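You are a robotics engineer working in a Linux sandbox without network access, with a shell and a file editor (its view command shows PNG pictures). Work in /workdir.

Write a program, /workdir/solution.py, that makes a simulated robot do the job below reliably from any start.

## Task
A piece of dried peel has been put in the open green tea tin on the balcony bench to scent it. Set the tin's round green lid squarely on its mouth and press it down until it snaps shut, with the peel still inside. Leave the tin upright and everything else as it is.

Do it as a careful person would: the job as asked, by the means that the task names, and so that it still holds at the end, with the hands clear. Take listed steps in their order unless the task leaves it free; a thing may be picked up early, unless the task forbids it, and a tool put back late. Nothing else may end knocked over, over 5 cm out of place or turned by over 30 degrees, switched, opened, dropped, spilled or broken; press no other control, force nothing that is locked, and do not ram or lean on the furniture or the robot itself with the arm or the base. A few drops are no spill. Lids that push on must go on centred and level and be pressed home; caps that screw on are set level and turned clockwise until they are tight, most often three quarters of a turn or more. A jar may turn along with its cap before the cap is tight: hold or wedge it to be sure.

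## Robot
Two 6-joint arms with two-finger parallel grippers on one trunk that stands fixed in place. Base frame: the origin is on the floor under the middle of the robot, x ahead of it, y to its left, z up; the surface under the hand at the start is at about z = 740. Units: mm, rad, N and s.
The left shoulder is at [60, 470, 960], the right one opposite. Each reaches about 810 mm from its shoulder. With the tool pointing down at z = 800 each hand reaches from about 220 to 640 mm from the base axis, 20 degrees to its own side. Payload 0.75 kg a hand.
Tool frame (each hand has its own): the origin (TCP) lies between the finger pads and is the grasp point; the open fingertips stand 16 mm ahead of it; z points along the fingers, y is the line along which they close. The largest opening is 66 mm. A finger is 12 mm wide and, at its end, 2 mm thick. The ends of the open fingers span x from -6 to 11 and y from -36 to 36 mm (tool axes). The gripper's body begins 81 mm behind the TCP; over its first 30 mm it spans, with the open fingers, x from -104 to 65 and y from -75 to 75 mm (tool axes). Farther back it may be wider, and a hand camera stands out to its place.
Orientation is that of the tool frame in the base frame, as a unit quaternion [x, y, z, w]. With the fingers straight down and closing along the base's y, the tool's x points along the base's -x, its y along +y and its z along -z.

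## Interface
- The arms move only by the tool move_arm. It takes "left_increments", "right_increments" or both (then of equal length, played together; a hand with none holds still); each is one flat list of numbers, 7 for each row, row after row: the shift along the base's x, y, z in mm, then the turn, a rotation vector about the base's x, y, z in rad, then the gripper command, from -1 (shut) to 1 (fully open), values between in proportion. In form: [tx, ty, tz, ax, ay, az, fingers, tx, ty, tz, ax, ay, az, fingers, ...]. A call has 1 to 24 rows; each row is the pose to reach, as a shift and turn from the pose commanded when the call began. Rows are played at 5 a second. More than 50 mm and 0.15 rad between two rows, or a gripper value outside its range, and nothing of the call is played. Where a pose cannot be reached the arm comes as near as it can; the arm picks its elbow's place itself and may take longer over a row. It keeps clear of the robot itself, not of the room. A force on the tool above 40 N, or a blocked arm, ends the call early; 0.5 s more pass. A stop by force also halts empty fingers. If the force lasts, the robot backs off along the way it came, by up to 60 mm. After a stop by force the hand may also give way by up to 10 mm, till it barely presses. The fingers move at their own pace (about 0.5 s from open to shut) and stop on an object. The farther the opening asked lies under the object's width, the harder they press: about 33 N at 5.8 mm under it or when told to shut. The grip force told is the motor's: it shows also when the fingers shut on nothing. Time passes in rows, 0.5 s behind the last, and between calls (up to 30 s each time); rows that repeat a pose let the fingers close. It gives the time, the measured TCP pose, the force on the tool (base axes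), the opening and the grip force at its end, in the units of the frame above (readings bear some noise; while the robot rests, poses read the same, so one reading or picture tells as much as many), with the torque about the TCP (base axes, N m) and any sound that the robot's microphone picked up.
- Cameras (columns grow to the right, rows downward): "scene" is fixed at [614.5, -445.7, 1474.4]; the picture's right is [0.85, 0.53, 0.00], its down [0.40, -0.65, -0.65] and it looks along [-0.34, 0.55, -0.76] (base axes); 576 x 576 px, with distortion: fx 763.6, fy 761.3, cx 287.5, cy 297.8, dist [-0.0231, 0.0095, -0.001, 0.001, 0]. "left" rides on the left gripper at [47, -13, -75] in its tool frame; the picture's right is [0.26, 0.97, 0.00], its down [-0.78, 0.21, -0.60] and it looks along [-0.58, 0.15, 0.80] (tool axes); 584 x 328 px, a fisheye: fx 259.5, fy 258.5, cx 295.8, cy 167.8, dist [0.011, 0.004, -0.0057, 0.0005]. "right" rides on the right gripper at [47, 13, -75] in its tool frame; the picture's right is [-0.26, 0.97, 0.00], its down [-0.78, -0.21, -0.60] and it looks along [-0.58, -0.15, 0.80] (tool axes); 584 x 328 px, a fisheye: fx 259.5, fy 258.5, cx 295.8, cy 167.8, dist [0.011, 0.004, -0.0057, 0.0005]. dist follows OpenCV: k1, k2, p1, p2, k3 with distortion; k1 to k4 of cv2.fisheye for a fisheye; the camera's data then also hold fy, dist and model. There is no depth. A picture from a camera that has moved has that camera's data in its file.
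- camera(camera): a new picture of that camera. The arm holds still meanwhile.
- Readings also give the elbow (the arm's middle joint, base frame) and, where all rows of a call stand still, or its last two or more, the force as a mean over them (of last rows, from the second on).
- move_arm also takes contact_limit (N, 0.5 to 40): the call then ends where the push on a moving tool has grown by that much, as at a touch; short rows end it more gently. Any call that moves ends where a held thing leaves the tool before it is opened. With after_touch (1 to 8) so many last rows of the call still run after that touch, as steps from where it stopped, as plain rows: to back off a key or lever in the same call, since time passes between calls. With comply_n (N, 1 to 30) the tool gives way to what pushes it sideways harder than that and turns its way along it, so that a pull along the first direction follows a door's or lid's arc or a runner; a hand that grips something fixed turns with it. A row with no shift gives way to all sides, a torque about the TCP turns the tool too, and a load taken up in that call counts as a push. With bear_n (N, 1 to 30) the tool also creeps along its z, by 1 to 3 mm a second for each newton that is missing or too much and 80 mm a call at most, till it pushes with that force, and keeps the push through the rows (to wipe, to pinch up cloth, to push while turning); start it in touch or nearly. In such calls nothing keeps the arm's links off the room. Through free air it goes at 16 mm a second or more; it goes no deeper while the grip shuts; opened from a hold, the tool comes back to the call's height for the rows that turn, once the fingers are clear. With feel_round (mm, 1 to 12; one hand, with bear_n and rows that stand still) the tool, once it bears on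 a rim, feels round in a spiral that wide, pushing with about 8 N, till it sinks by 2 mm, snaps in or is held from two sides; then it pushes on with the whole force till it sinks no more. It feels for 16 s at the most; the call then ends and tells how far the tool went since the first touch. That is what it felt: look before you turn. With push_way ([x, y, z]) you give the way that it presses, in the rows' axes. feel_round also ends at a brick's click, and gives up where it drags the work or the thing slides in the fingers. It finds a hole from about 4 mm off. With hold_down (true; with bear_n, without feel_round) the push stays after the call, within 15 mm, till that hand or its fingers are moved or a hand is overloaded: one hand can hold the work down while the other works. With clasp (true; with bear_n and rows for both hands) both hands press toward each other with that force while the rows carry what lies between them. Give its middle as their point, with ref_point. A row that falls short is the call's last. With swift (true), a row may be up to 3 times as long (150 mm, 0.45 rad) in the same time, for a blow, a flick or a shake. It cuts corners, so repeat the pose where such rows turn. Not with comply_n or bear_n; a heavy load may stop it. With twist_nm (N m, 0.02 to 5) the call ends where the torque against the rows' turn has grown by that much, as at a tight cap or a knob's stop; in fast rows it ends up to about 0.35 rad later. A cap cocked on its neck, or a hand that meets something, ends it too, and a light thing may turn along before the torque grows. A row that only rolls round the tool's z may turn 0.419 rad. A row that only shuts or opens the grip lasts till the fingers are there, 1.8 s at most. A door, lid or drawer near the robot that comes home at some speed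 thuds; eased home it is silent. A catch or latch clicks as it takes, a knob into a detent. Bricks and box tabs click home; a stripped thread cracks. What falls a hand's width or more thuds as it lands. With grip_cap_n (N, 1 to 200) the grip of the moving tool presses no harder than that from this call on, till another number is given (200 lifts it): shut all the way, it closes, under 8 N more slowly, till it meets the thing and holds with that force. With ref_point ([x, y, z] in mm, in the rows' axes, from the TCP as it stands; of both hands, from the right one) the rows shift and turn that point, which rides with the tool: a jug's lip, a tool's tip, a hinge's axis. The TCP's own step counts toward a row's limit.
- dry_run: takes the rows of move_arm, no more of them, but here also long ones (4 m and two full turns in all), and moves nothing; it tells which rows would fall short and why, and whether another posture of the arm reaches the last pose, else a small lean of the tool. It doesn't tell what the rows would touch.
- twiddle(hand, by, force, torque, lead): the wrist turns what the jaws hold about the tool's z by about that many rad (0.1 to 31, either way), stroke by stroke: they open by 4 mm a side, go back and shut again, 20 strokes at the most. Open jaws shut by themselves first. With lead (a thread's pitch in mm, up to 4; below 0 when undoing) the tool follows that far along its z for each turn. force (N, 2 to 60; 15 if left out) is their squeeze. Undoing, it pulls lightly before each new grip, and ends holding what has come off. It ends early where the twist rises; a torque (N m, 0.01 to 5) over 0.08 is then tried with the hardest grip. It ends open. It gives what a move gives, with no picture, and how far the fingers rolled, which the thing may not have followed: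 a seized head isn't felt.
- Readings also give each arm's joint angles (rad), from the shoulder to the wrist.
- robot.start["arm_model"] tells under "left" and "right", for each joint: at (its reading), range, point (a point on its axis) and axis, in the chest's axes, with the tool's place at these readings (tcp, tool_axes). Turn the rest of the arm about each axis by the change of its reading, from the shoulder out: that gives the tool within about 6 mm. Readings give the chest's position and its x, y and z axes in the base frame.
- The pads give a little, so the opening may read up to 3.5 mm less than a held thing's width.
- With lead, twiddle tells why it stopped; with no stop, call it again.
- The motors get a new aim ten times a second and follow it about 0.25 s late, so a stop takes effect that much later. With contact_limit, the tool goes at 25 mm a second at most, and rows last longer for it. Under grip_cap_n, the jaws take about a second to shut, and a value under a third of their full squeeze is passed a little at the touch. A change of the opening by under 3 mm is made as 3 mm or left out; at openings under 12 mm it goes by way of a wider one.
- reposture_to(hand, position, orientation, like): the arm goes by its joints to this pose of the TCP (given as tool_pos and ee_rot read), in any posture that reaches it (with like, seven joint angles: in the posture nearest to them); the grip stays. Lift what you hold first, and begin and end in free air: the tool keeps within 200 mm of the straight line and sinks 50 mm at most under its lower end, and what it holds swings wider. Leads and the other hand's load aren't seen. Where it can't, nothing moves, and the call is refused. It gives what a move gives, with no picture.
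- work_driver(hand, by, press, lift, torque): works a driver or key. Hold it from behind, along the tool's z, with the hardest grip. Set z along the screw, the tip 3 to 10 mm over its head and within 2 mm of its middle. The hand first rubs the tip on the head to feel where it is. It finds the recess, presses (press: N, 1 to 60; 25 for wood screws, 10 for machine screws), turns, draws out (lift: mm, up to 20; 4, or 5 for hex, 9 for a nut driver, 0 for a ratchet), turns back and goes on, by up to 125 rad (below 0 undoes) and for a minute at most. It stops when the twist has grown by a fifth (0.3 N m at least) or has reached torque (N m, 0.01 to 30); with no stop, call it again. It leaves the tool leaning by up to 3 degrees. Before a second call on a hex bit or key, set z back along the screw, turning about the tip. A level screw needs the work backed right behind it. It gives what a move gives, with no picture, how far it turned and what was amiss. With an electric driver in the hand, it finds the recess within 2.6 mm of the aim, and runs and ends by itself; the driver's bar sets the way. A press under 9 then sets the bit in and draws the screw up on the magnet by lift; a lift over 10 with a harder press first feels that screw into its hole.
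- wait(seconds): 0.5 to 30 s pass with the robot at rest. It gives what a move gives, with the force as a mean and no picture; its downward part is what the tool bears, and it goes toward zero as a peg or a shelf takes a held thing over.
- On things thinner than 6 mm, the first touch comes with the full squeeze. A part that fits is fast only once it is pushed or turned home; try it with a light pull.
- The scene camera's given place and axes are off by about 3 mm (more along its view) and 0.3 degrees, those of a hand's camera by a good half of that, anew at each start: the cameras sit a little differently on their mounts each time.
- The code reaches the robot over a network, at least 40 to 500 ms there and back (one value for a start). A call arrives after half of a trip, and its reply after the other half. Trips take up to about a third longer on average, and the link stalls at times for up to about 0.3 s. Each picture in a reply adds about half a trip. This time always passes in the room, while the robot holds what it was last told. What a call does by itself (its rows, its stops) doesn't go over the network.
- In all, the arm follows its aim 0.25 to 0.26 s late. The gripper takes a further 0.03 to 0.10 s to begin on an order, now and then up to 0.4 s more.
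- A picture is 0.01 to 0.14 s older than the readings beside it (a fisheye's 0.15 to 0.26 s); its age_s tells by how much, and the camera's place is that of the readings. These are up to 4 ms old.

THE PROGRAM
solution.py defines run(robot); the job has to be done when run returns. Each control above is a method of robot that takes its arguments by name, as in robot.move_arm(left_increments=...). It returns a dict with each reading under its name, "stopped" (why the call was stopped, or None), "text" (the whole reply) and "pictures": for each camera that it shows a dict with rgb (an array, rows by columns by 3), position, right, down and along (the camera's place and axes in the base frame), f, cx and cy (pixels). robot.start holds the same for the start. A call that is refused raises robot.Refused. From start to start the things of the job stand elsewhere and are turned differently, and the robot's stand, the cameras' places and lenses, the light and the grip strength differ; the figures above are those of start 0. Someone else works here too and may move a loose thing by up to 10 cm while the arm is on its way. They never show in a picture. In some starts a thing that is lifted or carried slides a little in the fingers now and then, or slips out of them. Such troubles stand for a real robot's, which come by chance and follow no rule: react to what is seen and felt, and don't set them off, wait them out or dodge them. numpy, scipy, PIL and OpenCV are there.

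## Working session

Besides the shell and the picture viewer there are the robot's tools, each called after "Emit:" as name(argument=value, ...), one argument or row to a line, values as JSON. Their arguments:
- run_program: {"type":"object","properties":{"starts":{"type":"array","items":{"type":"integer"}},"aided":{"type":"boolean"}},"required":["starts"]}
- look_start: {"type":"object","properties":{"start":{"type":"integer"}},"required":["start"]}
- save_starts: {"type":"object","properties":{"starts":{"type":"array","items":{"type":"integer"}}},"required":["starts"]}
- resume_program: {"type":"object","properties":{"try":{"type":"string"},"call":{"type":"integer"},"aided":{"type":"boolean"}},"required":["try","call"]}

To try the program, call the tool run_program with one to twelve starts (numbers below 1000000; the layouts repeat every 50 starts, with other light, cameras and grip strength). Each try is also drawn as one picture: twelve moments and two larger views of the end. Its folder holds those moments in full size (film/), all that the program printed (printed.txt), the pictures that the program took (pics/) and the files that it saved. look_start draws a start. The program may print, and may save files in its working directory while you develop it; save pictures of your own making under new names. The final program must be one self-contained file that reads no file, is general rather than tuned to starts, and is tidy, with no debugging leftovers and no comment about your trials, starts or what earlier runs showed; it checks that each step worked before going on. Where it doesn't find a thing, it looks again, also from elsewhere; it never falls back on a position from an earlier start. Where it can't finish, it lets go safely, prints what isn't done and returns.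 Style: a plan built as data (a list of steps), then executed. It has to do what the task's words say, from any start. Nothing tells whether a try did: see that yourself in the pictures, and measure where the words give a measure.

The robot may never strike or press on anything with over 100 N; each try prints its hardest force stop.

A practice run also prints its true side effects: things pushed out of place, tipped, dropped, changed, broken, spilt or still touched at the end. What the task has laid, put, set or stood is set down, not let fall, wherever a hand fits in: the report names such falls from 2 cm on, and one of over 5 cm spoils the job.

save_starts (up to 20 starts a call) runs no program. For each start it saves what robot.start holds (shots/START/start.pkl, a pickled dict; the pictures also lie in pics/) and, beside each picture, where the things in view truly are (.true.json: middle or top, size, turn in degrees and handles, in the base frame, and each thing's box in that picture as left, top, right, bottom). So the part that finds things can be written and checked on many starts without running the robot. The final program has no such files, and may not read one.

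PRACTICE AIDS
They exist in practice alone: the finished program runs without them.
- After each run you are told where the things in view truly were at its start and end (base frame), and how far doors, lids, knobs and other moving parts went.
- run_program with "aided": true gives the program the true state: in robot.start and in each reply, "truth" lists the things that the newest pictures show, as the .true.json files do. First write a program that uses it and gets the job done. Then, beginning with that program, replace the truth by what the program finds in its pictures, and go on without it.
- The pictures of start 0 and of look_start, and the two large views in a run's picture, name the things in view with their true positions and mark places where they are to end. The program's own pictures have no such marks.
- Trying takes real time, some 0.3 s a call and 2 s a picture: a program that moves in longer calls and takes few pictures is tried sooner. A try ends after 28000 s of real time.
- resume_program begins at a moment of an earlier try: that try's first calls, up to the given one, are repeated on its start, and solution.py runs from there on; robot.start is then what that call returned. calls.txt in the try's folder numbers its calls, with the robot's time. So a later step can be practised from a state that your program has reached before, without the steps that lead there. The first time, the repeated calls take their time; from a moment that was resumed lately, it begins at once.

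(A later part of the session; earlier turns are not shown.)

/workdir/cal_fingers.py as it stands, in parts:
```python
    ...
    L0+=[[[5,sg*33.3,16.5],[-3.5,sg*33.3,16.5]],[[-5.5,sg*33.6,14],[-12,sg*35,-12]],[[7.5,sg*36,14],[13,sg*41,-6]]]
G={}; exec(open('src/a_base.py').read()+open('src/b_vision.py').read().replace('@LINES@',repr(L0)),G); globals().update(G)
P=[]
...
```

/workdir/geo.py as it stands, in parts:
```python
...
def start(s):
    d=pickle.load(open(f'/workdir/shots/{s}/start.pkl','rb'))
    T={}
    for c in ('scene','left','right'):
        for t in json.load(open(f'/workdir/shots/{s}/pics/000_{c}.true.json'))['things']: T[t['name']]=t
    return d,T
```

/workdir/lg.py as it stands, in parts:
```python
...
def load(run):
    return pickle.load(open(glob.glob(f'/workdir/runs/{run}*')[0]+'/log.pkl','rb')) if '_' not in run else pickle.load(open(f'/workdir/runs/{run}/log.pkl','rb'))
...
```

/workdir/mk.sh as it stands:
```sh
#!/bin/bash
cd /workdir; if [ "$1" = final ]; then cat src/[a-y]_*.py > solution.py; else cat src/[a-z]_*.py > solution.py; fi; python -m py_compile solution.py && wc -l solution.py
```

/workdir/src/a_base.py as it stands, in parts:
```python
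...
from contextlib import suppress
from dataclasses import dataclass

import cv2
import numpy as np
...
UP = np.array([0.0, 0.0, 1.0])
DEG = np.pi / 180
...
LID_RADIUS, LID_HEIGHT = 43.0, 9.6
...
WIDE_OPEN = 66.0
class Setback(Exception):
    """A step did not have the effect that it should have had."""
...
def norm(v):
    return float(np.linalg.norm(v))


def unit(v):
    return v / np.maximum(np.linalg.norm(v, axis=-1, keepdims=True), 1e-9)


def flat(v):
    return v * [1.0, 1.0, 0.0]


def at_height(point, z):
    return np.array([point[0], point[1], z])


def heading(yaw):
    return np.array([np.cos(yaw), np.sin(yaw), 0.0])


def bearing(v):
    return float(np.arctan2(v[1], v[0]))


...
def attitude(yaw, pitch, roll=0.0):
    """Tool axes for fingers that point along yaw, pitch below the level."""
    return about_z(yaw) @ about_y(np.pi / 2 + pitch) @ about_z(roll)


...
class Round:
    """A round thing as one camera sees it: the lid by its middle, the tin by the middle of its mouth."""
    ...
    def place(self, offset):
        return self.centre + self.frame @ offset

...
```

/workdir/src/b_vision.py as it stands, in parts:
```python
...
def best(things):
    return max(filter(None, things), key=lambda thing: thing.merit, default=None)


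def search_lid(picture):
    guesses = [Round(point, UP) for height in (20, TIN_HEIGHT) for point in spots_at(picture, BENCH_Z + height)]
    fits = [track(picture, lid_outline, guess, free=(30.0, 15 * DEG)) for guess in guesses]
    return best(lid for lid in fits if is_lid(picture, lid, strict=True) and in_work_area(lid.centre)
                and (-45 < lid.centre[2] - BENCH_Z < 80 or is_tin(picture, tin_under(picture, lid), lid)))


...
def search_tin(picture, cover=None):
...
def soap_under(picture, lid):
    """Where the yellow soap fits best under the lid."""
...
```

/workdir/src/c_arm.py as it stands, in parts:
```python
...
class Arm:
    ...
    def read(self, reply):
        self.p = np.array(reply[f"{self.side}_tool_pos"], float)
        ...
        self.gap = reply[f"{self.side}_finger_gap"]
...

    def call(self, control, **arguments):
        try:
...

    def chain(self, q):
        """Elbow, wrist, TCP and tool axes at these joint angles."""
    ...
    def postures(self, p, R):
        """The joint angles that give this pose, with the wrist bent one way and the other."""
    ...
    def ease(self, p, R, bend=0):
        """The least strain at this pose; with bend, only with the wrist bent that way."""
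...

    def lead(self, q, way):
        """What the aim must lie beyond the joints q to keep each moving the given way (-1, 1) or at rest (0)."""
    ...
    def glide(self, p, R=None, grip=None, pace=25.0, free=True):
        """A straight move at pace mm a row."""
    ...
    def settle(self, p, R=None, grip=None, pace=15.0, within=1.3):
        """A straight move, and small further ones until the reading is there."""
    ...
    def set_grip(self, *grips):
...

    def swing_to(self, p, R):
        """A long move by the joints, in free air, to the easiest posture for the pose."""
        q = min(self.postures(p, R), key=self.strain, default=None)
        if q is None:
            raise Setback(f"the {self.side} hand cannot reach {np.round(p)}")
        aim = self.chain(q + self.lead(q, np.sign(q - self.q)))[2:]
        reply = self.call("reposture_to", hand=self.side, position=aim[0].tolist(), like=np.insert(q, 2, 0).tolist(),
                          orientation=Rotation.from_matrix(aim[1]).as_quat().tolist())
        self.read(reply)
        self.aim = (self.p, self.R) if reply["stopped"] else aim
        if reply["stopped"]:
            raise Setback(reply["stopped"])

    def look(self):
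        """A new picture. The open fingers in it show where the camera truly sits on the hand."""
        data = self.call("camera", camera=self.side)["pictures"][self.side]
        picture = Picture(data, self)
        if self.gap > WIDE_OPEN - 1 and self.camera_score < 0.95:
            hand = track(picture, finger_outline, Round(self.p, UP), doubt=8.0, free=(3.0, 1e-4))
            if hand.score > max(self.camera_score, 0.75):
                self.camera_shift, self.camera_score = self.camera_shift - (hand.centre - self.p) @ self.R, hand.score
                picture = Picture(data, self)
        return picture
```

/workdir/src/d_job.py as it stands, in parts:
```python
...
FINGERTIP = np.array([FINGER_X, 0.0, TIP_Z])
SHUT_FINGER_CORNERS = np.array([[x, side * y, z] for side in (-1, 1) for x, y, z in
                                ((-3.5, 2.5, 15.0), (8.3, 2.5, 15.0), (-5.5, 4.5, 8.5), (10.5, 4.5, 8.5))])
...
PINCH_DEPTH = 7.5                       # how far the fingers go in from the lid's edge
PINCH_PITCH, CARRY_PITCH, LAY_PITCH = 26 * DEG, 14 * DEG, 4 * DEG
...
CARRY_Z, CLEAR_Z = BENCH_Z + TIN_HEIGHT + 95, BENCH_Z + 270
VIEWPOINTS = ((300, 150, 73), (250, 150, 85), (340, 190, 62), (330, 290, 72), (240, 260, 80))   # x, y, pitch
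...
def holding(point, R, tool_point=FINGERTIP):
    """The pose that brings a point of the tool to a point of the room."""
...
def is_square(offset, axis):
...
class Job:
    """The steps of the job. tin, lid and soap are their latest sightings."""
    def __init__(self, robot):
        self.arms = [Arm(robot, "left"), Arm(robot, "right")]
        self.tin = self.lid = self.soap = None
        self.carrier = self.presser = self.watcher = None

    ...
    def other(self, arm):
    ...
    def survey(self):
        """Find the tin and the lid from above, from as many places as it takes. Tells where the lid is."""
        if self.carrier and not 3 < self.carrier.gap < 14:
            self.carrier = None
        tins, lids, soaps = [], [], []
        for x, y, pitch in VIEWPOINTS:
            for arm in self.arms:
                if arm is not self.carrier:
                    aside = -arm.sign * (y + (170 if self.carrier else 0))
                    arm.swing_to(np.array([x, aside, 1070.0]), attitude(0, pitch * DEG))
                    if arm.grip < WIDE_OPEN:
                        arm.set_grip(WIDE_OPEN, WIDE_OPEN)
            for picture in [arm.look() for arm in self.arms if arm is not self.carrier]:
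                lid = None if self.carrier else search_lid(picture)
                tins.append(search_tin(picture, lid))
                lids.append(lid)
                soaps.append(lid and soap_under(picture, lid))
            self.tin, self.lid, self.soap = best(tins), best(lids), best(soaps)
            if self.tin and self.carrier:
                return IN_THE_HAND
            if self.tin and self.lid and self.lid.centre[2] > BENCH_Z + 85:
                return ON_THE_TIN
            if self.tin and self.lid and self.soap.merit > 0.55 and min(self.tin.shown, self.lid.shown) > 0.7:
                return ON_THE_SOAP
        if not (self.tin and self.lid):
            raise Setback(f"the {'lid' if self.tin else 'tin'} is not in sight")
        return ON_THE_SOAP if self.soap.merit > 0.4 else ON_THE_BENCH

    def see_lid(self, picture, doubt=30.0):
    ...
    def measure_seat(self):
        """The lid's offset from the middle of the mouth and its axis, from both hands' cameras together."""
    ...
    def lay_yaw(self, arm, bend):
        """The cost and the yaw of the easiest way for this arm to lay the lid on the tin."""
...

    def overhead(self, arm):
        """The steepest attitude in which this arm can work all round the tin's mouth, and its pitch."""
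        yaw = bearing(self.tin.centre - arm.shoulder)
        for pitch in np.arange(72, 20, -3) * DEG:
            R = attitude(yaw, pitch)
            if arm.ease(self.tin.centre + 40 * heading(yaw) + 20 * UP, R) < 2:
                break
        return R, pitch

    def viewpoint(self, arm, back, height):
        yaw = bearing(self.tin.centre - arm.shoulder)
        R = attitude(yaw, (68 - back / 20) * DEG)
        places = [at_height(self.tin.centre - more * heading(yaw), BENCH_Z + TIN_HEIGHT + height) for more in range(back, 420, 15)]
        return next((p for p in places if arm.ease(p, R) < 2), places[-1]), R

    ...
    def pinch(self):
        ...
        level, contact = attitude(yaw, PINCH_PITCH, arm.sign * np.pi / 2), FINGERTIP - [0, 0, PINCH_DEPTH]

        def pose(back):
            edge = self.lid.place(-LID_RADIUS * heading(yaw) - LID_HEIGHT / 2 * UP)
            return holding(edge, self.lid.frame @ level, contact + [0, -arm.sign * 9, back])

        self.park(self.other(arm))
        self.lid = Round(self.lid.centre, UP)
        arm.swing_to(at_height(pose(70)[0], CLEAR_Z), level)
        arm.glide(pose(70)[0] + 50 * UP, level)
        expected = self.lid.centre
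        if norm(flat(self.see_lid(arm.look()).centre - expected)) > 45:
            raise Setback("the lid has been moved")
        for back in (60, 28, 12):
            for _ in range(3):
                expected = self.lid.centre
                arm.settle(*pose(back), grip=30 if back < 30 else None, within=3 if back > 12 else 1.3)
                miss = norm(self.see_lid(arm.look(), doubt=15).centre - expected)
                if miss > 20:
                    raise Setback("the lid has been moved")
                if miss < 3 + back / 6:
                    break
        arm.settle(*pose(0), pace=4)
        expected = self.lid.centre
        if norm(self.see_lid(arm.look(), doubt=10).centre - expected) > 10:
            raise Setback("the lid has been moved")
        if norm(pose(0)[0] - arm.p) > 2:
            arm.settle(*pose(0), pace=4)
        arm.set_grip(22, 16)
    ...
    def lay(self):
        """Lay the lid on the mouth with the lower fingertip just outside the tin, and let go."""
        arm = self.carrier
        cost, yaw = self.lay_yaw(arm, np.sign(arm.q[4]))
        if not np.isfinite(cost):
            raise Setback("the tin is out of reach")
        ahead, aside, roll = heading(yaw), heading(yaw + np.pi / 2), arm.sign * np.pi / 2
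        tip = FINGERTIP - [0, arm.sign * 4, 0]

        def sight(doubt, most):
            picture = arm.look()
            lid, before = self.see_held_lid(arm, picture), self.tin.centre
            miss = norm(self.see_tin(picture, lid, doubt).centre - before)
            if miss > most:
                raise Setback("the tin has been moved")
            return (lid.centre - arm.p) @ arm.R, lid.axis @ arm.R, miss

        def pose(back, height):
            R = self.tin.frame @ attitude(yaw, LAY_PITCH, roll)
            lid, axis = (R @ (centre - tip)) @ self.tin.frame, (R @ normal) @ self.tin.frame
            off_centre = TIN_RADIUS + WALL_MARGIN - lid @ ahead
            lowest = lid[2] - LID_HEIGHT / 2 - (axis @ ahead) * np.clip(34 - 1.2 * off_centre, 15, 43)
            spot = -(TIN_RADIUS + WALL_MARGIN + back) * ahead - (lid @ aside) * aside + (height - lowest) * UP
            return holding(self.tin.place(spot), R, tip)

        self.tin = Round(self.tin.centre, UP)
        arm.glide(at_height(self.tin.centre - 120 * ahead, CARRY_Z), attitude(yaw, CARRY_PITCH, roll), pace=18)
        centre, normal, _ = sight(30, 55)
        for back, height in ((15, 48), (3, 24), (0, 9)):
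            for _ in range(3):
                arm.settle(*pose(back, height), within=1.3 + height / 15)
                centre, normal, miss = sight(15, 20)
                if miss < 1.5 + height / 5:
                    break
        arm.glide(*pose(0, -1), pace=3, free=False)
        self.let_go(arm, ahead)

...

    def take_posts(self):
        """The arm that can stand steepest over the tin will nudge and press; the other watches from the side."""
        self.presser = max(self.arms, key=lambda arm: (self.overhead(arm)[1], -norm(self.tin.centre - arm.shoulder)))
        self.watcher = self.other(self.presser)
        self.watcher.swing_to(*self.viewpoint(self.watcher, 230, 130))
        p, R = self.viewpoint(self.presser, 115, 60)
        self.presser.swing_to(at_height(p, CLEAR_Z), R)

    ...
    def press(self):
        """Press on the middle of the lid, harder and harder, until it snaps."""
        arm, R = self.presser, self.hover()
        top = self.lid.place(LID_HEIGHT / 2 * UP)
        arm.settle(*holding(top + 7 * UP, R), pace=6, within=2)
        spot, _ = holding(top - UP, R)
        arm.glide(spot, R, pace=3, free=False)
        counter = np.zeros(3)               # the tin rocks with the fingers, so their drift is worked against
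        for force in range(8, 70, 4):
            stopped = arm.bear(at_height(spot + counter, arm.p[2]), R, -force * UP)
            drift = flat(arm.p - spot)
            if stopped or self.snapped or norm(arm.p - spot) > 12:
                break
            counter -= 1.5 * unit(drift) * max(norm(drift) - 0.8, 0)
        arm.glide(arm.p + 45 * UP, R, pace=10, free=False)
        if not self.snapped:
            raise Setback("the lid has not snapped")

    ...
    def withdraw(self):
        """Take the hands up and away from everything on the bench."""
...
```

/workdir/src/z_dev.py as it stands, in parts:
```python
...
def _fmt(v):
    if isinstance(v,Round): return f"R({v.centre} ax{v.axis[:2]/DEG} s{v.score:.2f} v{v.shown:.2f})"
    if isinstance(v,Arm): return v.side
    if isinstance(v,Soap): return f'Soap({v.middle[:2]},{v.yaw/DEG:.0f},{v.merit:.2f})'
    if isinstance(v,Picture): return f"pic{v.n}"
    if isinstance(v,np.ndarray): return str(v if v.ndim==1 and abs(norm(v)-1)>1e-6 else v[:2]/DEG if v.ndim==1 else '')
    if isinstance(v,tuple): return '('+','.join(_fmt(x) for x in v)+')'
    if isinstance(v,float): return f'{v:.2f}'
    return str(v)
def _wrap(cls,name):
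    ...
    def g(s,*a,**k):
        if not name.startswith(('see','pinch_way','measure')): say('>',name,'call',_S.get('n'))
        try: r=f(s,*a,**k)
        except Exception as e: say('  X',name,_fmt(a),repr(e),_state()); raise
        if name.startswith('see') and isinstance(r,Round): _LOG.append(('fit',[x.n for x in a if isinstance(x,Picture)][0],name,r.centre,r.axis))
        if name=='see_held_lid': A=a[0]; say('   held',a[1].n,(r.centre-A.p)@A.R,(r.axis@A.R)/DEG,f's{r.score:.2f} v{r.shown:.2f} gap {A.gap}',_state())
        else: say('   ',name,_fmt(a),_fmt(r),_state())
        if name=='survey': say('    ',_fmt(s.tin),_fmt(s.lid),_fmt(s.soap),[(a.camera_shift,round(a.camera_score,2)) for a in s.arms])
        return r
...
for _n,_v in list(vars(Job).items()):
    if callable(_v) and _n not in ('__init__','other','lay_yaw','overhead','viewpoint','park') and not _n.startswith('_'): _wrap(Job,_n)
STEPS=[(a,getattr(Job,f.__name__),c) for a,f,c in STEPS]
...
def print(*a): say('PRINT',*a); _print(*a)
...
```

View /workdir/v/a.png

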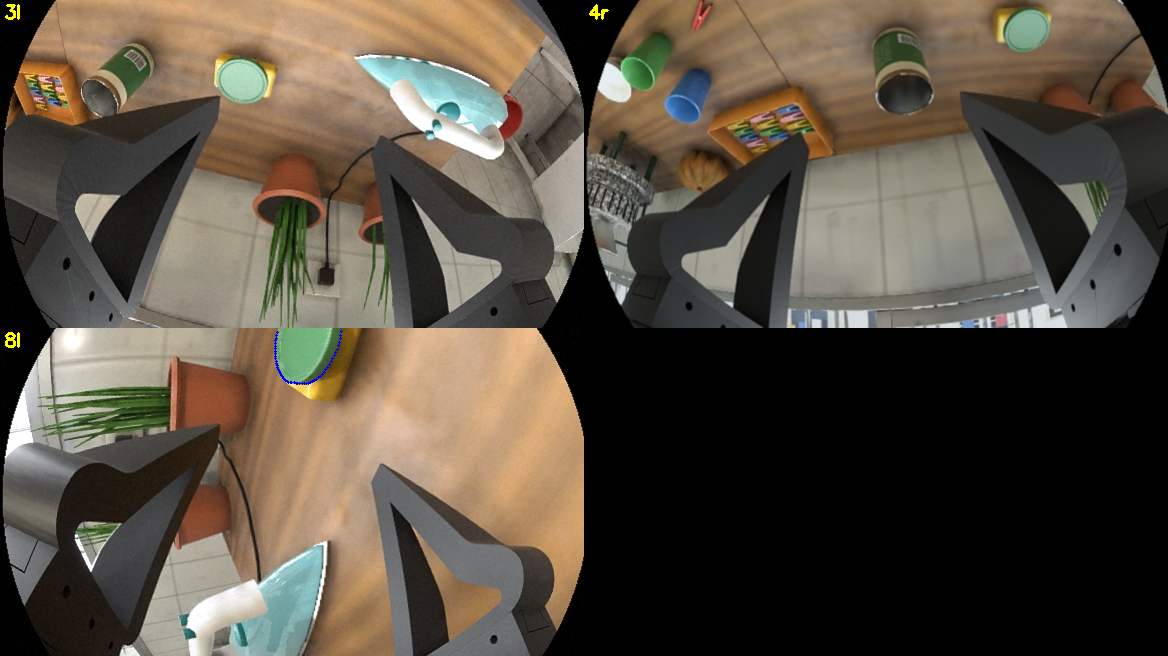

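```bash
cd /workdir && cp -r src src_v018 && python - <<'E'
import re
p='src/d_job.py'; s=open(p).read()

# survey: prefer lid and tin from one picture
old=s[s.index("        tins, lids, soaps = [], [], []"):s.index("            if self.tin and self.carrier:")]
new='''        tins, lids, soaps, pairs = [], [], [], []
        for x, y, pitch in VIEWPOINTS:
            for arm in self.arms:
                if arm is not self.carrier:
                    aside = -arm.sign * (y + (170 if self.carrier else 0))
                    arm.swing_to(np.array([x, aside, 1070.0]), attitude(0, pitch * DEG))
                    if arm.grip < WIDE_OPEN:
                        arm.set_grip(WIDE_OPEN, WIDE_OPEN)
            for picture in [arm.look() for arm in self.arms if arm is not self.carrier]:
                lids.append(None if self.carrier else search_lid(picture))
                tins.append(search_tin(picture, lids[-1]))
                soaps.append(lids[-1] and soap_under(picture, lids[-1]))
            self.tin, self.lid, self.soap = best(tins), best(lids), best(soaps)
            pairs = [(tin, lid) for tin, lid in zip(tins, lids) if tin and lid and min(tin.merit, lid.merit) > 0.7]
            if pairs:                       # the means of sightings that hold both keep the two in true relation
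                self.tin.centre, self.lid.centre = np.mean([[tin.centre, lid.centre] for tin, lid in pairs], axis=0)
'''
s=s.replace(old,new).replace("tins, lids, soaps, pairs = [], [], [], []","tins, lids, soaps = [], [], []")

# pinch: first sighting from a safe height
old=s[s.index("        arm.swing_to(at_height(pose(70)[0], CLEAR_Z), level)"):s.index("        for back in (60, 28, 12):")]
new='''        arm.swing_to(at_height(pose(70)[0] + 70 * level[:, 0], CLEAR_Z), level)
        picture = arm.look()
        soap = soap_under(picture, self.see_lid(picture, doubt=50))
        if soap.merit < 0.4 or soap.overhang(yaw) < PINCH_DEPTH:
            raise Setback("the lid has been moved")
        self.lid = Round(self.lid.centre, UP)
        arm.glide(pose(70)[0] + 20 * level[:, 0] + 70 * UP, level)
        self.see_lid(arm.look())
'''
s=s.replace(old,new)

# lay: yaw from the carrier's own sighting
old=s[s.index("        cost, yaw = self.lay_yaw(arm, np.sign(arm.q[4]))"):s.index("        def sight(doubt, most):")]
new='''        roll, tip = arm.sign * np.pi / 2, FINGERTIP - [0, arm.sign * 4, 0]

        def come_near():
            cost, yaw = self.lay_yaw(arm, np.sign(arm.q[4]))
            if not np.isfinite(cost):
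                raise Setback("the tin is out of reach")
            arm.glide(at_height(self.tin.centre - 120 * heading(yaw), CARRY_Z), attitude(yaw, CARRY_PITCH, roll), pace=18)
            return yaw

'''
s=s.replace(old,new)
old=s[s.index("        arm.glide(at_height(self.tin.centre - 120 * ahead, CARRY_Z)"):s.index("        for back, height in ((15, 48)")]
new='''        for _ in range(3):
            yaw = come_near()
            centre, normal, miss = sight(45, np.inf)
            if miss < 45:
                break
        ahead, aside = heading(yaw), heading(yaw + np.pi / 2)
'''
s=s.replace(old,new)

# overhead / nudge
old=s[s.index("    def overhead(self, arm):"):s.index("    def viewpoint(self")]
new='''    def stance(self, way=None):
        """The arm and the attitude for work on the lid: steep to press it, leaning back from a push this way."""
        options, spots = [], [self.tin.centre] + ([] if way is None else [self.tin.centre - 70 * way + 25 * UP])
        for arm in self.arms:
            for swing, pitch in product(np.arange(-40, 41, 10) * DEG, np.arange(30, 73, 3) * DEG):
                R = attitude(bearing(self.tin.centre - arm.shoulder) + swing, pitch)
                overhang = 0 if way is None else max(0.1 - R[:, 2] @ way, 0)
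                cost = sum(arm.ease(*holding(spot, R), bend=1) for spot in spots) / len(spots)
                cost += 3 * swing ** 2 + 8 * (pitch - 80 * DEG) ** 2 + 20 * overhang ** 2 + 0.7 * (arm is self.watcher)
                options.append((cost, arm, R))
        cost, arm, R = min(options, key=lambda option: option[0])
        if not np.isfinite(cost):
            raise Setback("the tin is out of reach")
        return arm, R

'''
s=s.replace(old,new)
old=s[s.index("    def take_posts(self):"):s.index("        top = self.lid.place(LID_HEIGHT / 2 * UP)")]
new='''    def take_posts(self, worker=None):
        """One hand goes to work at the tin; the other watches from the side."""
        self.worker = worker or self.stance()[0]
        self.watcher = self.other(self.worker)
        self.watcher.swing_to(*self.viewpoint(self.watcher, 230, 130))
        p, R = self.viewpoint(self.worker, 115, 60)
        self.worker.swing_to(at_height(p, CLEAR_Z), R)

    def hover(self, way=None):
        """Bring the shut fingertips of the better placed hand over the middle of the lid and see the lid from there."""
        arm, R = self.stance(way)
        if arm is not self.worker:
            self.withdraw()
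            self.take_posts(arm)
            self.measure_seat()
        for height in (42, 22):
            arm.settle(*holding(self.lid.centre + height * UP, R), grip=0, within=3)
            expected = self.lid.centre
            shift = self.see_lid(arm.look(), doubt=15).centre - expected
            self.tin.centre = self.tin.centre + shift
            if norm(shift) > 25:
                raise Setback("the tin has been moved")
        return arm, R

    def nudge(self, offset, axis):
        """A lid off its seat hangs down where it juts out: push that edge in, level, till its skirt meets the tin."""
        way, off_centre = -unit(flat(offset) + flat(axis) / DEG), norm(flat(offset))
        arm, R = self.hover(way)
        way, up = self.tin.frame @ way, self.tin.axis
        corner = SHUT_FINGER_CORNERS[np.argmax(SHUT_FINGER_CORNERS @ R.T @ way)]
        travel, drop = (off_centre - 5, 0.5) if off_centre > 10 else (off_centre + 3, 2.5)    # far off, it takes two
        drop += (FINGERTIP - corner) @ R.T @ up + LID_RADIUS * norm(flat(axis))
        edge = self.lid.centre - LID_RADIUS * way - drop * up
        arm.glide(*holding(edge - 14 * way + 28 * up, R, corner), pace=15)
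        arm.settle(*holding(edge - 14 * way, R, corner), pace=8, within=2.5)
        arm.settle(*holding(edge - 6 * way, R, corner), pace=3)
        arm.glide(*holding(edge + travel * way, R, corner), pace=1.5, free=False)
        arm.glide(arm.p - 12 * way, R, pace=4, free=False)
        arm.glide(arm.p + 45 * UP, R, pace=15)

    def centre(self):
        """Nudge the lid until it lies level in its seat."""
        for _ in range(8):
            offset, axis = self.measure_seat()
            if is_square(offset, axis):
                return
            self.nudge(offset, axis)
        raise Setback("the lid does not settle on the mouth")

    def press(self):
        """Press on the middle of the lid, harder and harder, until it snaps."""
        arm, R = self.hover()
'''
s=s.replace(old,new).replace("self.presser","self.worker")
open(p,'w').write(s)

p='src/a_base.py'; s=open(p).read()
s=s.replace("from dataclasses import dataclass\n","from dataclasses import dataclass\nfrom itertools import product\n")
open(p,'w').write(s)

p='src/c_arm.py'; s=open(p).read()
old=s[s.index("    def swing_to(self, p, R):"):s.index("    def look(self):")]
new='''    def swing_to(self, p, R, retries=3):
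        """A long move by the joints, in free air, to the easiest posture for the pose."""
        q = min(self.postures(p, R), key=self.strain, default=None)
        if q is None:
            raise Setback(f"the {self.side} hand cannot reach {np.round(p)}")
        aim = self.chain(q + self.lead(q, np.sign(q - self.q)))[2:]
        try:
            reply = self.call("reposture_to", hand=self.side, position=aim[0].tolist(), like=np.insert(q, 2, 0).tolist(),
                              orientation=Rotation.from_matrix(aim[1]).as_quat().tolist())
        except Setback:
            if not retries:
                raise
            self.glide(self.p + 30 * unit(flat(p - self.p)) + 15 * UP)
            return self.swing_to(p, R, retries - 1)
        self.read(reply)
        self.aim = (self.p, self.R) if reply["stopped"] else aim
        if reply["stopped"]:
            raise Setback(reply["stopped"])

'''
s=s.replace(old,new); open(p,'w').write(s)
p='src/z_dev.py'; s=open(p).read()
s=s.replace("'lay_yaw','overhead','viewpoint'","'lay_yaw','viewpoint'").replace("('see','pinch_way','measure')","('see','pinch_way','measure','stance')")
s=s.replace("if isinstance(v,np.ndarray): return str(v if v.ndim==1 and abs(norm(v)-1)>1e-6 else v[:2]/DEG if v.ndim==1 else '')","if isinstance(v,np.ndarray): return str(v if v.ndim==1 and abs(norm(v)-1)>1e-6 else v[:2]/DEG if v.ndim==1 else f'y{bearing(v[:,2])/DEG:.0f}p{-np.arcsin(v[2,2])/DEG:.0f}')")
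open(p,'w').write(s)
E
./mk.sh; cat > /tmp/t8.py <<'E'
import sys,time; sys.path.insert(0,'/workdir')
from dv import *
d=pickle.load(open('/workdir/shots/0/start.pkl','rb')); rb=types.SimpleNamespace(start=d)
J=Job(rb)
f=lambda a,R:f"{a.side[0]}{bearing(R[:,2])/DEG:4.0f}/{-np.arcsin(R[2,2])/DEG:2.0f}"
for t in ((432,-100),(480,-230),(480,-35),(530,-155),(530,-34),(530,20),(560,0),(600,0),(620,-100),(340,-100),(400,-330),(480,120)):
    J.tin=Round(np.array([*t,867.]),UP); J.watcher=None
    t0=time.time()
    a,R=J.stance(); out=[f(a,R)]; J.watcher=J.other(a); dt=time.time()-t0
    for b in range(0,360,45):
        try: a,R=J.stance(heading(b*DEG)); out.append(f(a,R)+f'({R[:,2]@heading(b*DEG):+.1f})')
        except Setback: out.append('none')
    print(t,' '.join(out),round(dt,2))
E
python /tmp/t8.py
```

```text
1096 solution.py
(432, -100) r  45/72 r  45/72(+0.2) r  45/72(+0.3) r  45/72(+0.2) r  55/72(+0.1) r  65/72(-0.1) l -57/57(+0.1) r  25/72(-0.1) r  35/72(+0.1) 0.02
(480, -230) r  30/72 r  30/72(+0.3) r  30/72(+0.3) r  30/72(+0.2) r  40/72(-0.0) r  60/72(-0.2) r  10/72(-0.3) r  10/72(-0.1) r  30/72(+0.1) 0.01
(480, -35) r  46/72 r  46/72(+0.2) r  46/72(+0.3) r  46/72(+0.2) r  56/69(+0.1) r  66/63(-0.2) l -50/60(+0.0) l -50/63(+0.3) r  36/69(+0.1) 0.02
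(530, -155) r  34/72 r  34/72(+0.3) r  34/72(+0.3) r  34/72(+0.2) r  44/72(-0.0) r  54/72(-0.2) r  24/72(-0.3) r  14/72(-0.1) r  34/72(+0.1) 0.01
(530, -34) r  43/63 r  43/66(+0.3) r  43/66(+0.4) r  43/66(+0.3) r  53/63(+0.1) r  63/54(-0.3) l -47/54(+0.0) l -47/57(+0.4) r  43/63(+0.0) 0.02
(530, 20) l -44/63 l -44/66(+0.3) l -44/60(+0.0) r  46/60(+0.4) r  46/54(+0.0) l -64/51(-0.3) l -54/60(+0.1) l -44/66(+0.3) l -44/66(+0.4) 0.02
(560, 0) l -43/54 l -43/57(+0.4) l -43/54(+0.0) r  43/57(+0.4) r  53/51(+0.1) l -63/39(-0.4) l -53/51(+0.1) l -43/57(+0.4) l -43/57(+0.5) 0.02
(600, 0) l -41/48 l -41/51(+0.5) l -41/48(+0.0) r  41/48(+0.4) r  41/45(-0.0) l -51/30(-0.5) l -41/45(-0.0) l -41/48(+0.4) l -41/51(+0.6) 0.01
(620, -100) r  33/57 r  33/60(+0.4) r  33/60(+0.5) r  33/60(+0.3) r  43/54(-0.0) r  53/42(-0.4) r  33/45(-0.7) r  13/48(-0.2) r  33/57(+0.1) 0.01
(340, -100) r  53/72 r  53/72(+0.2) r  53/72(+0.3) r  53/72(+0.2) r  53/72(+0.0) r  73/72(-0.1) l -64/66(+0.1) l -64/69(+0.3) r  43/72(+0.0) 0.03
(400, -330) r  22/72 r  22/72(+0.3) r  22/72(+0.3) r  22/72(+0.1) r  42/72(-0.0) r  52/72(-0.2) r  -8/72(-0.2) r   2/72(-0.0) r  22/72(+0.1) 0.01
(480, 120) l -40/72 l -40/72(+0.2) l -40/72(+0.0) l -20/72(-0.1) l -30/72(-0.3) l -60/72(-0.2) l -50/72(+0.0) l -40/72(+0.2) l -40/72(+0.3) 0.01
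```

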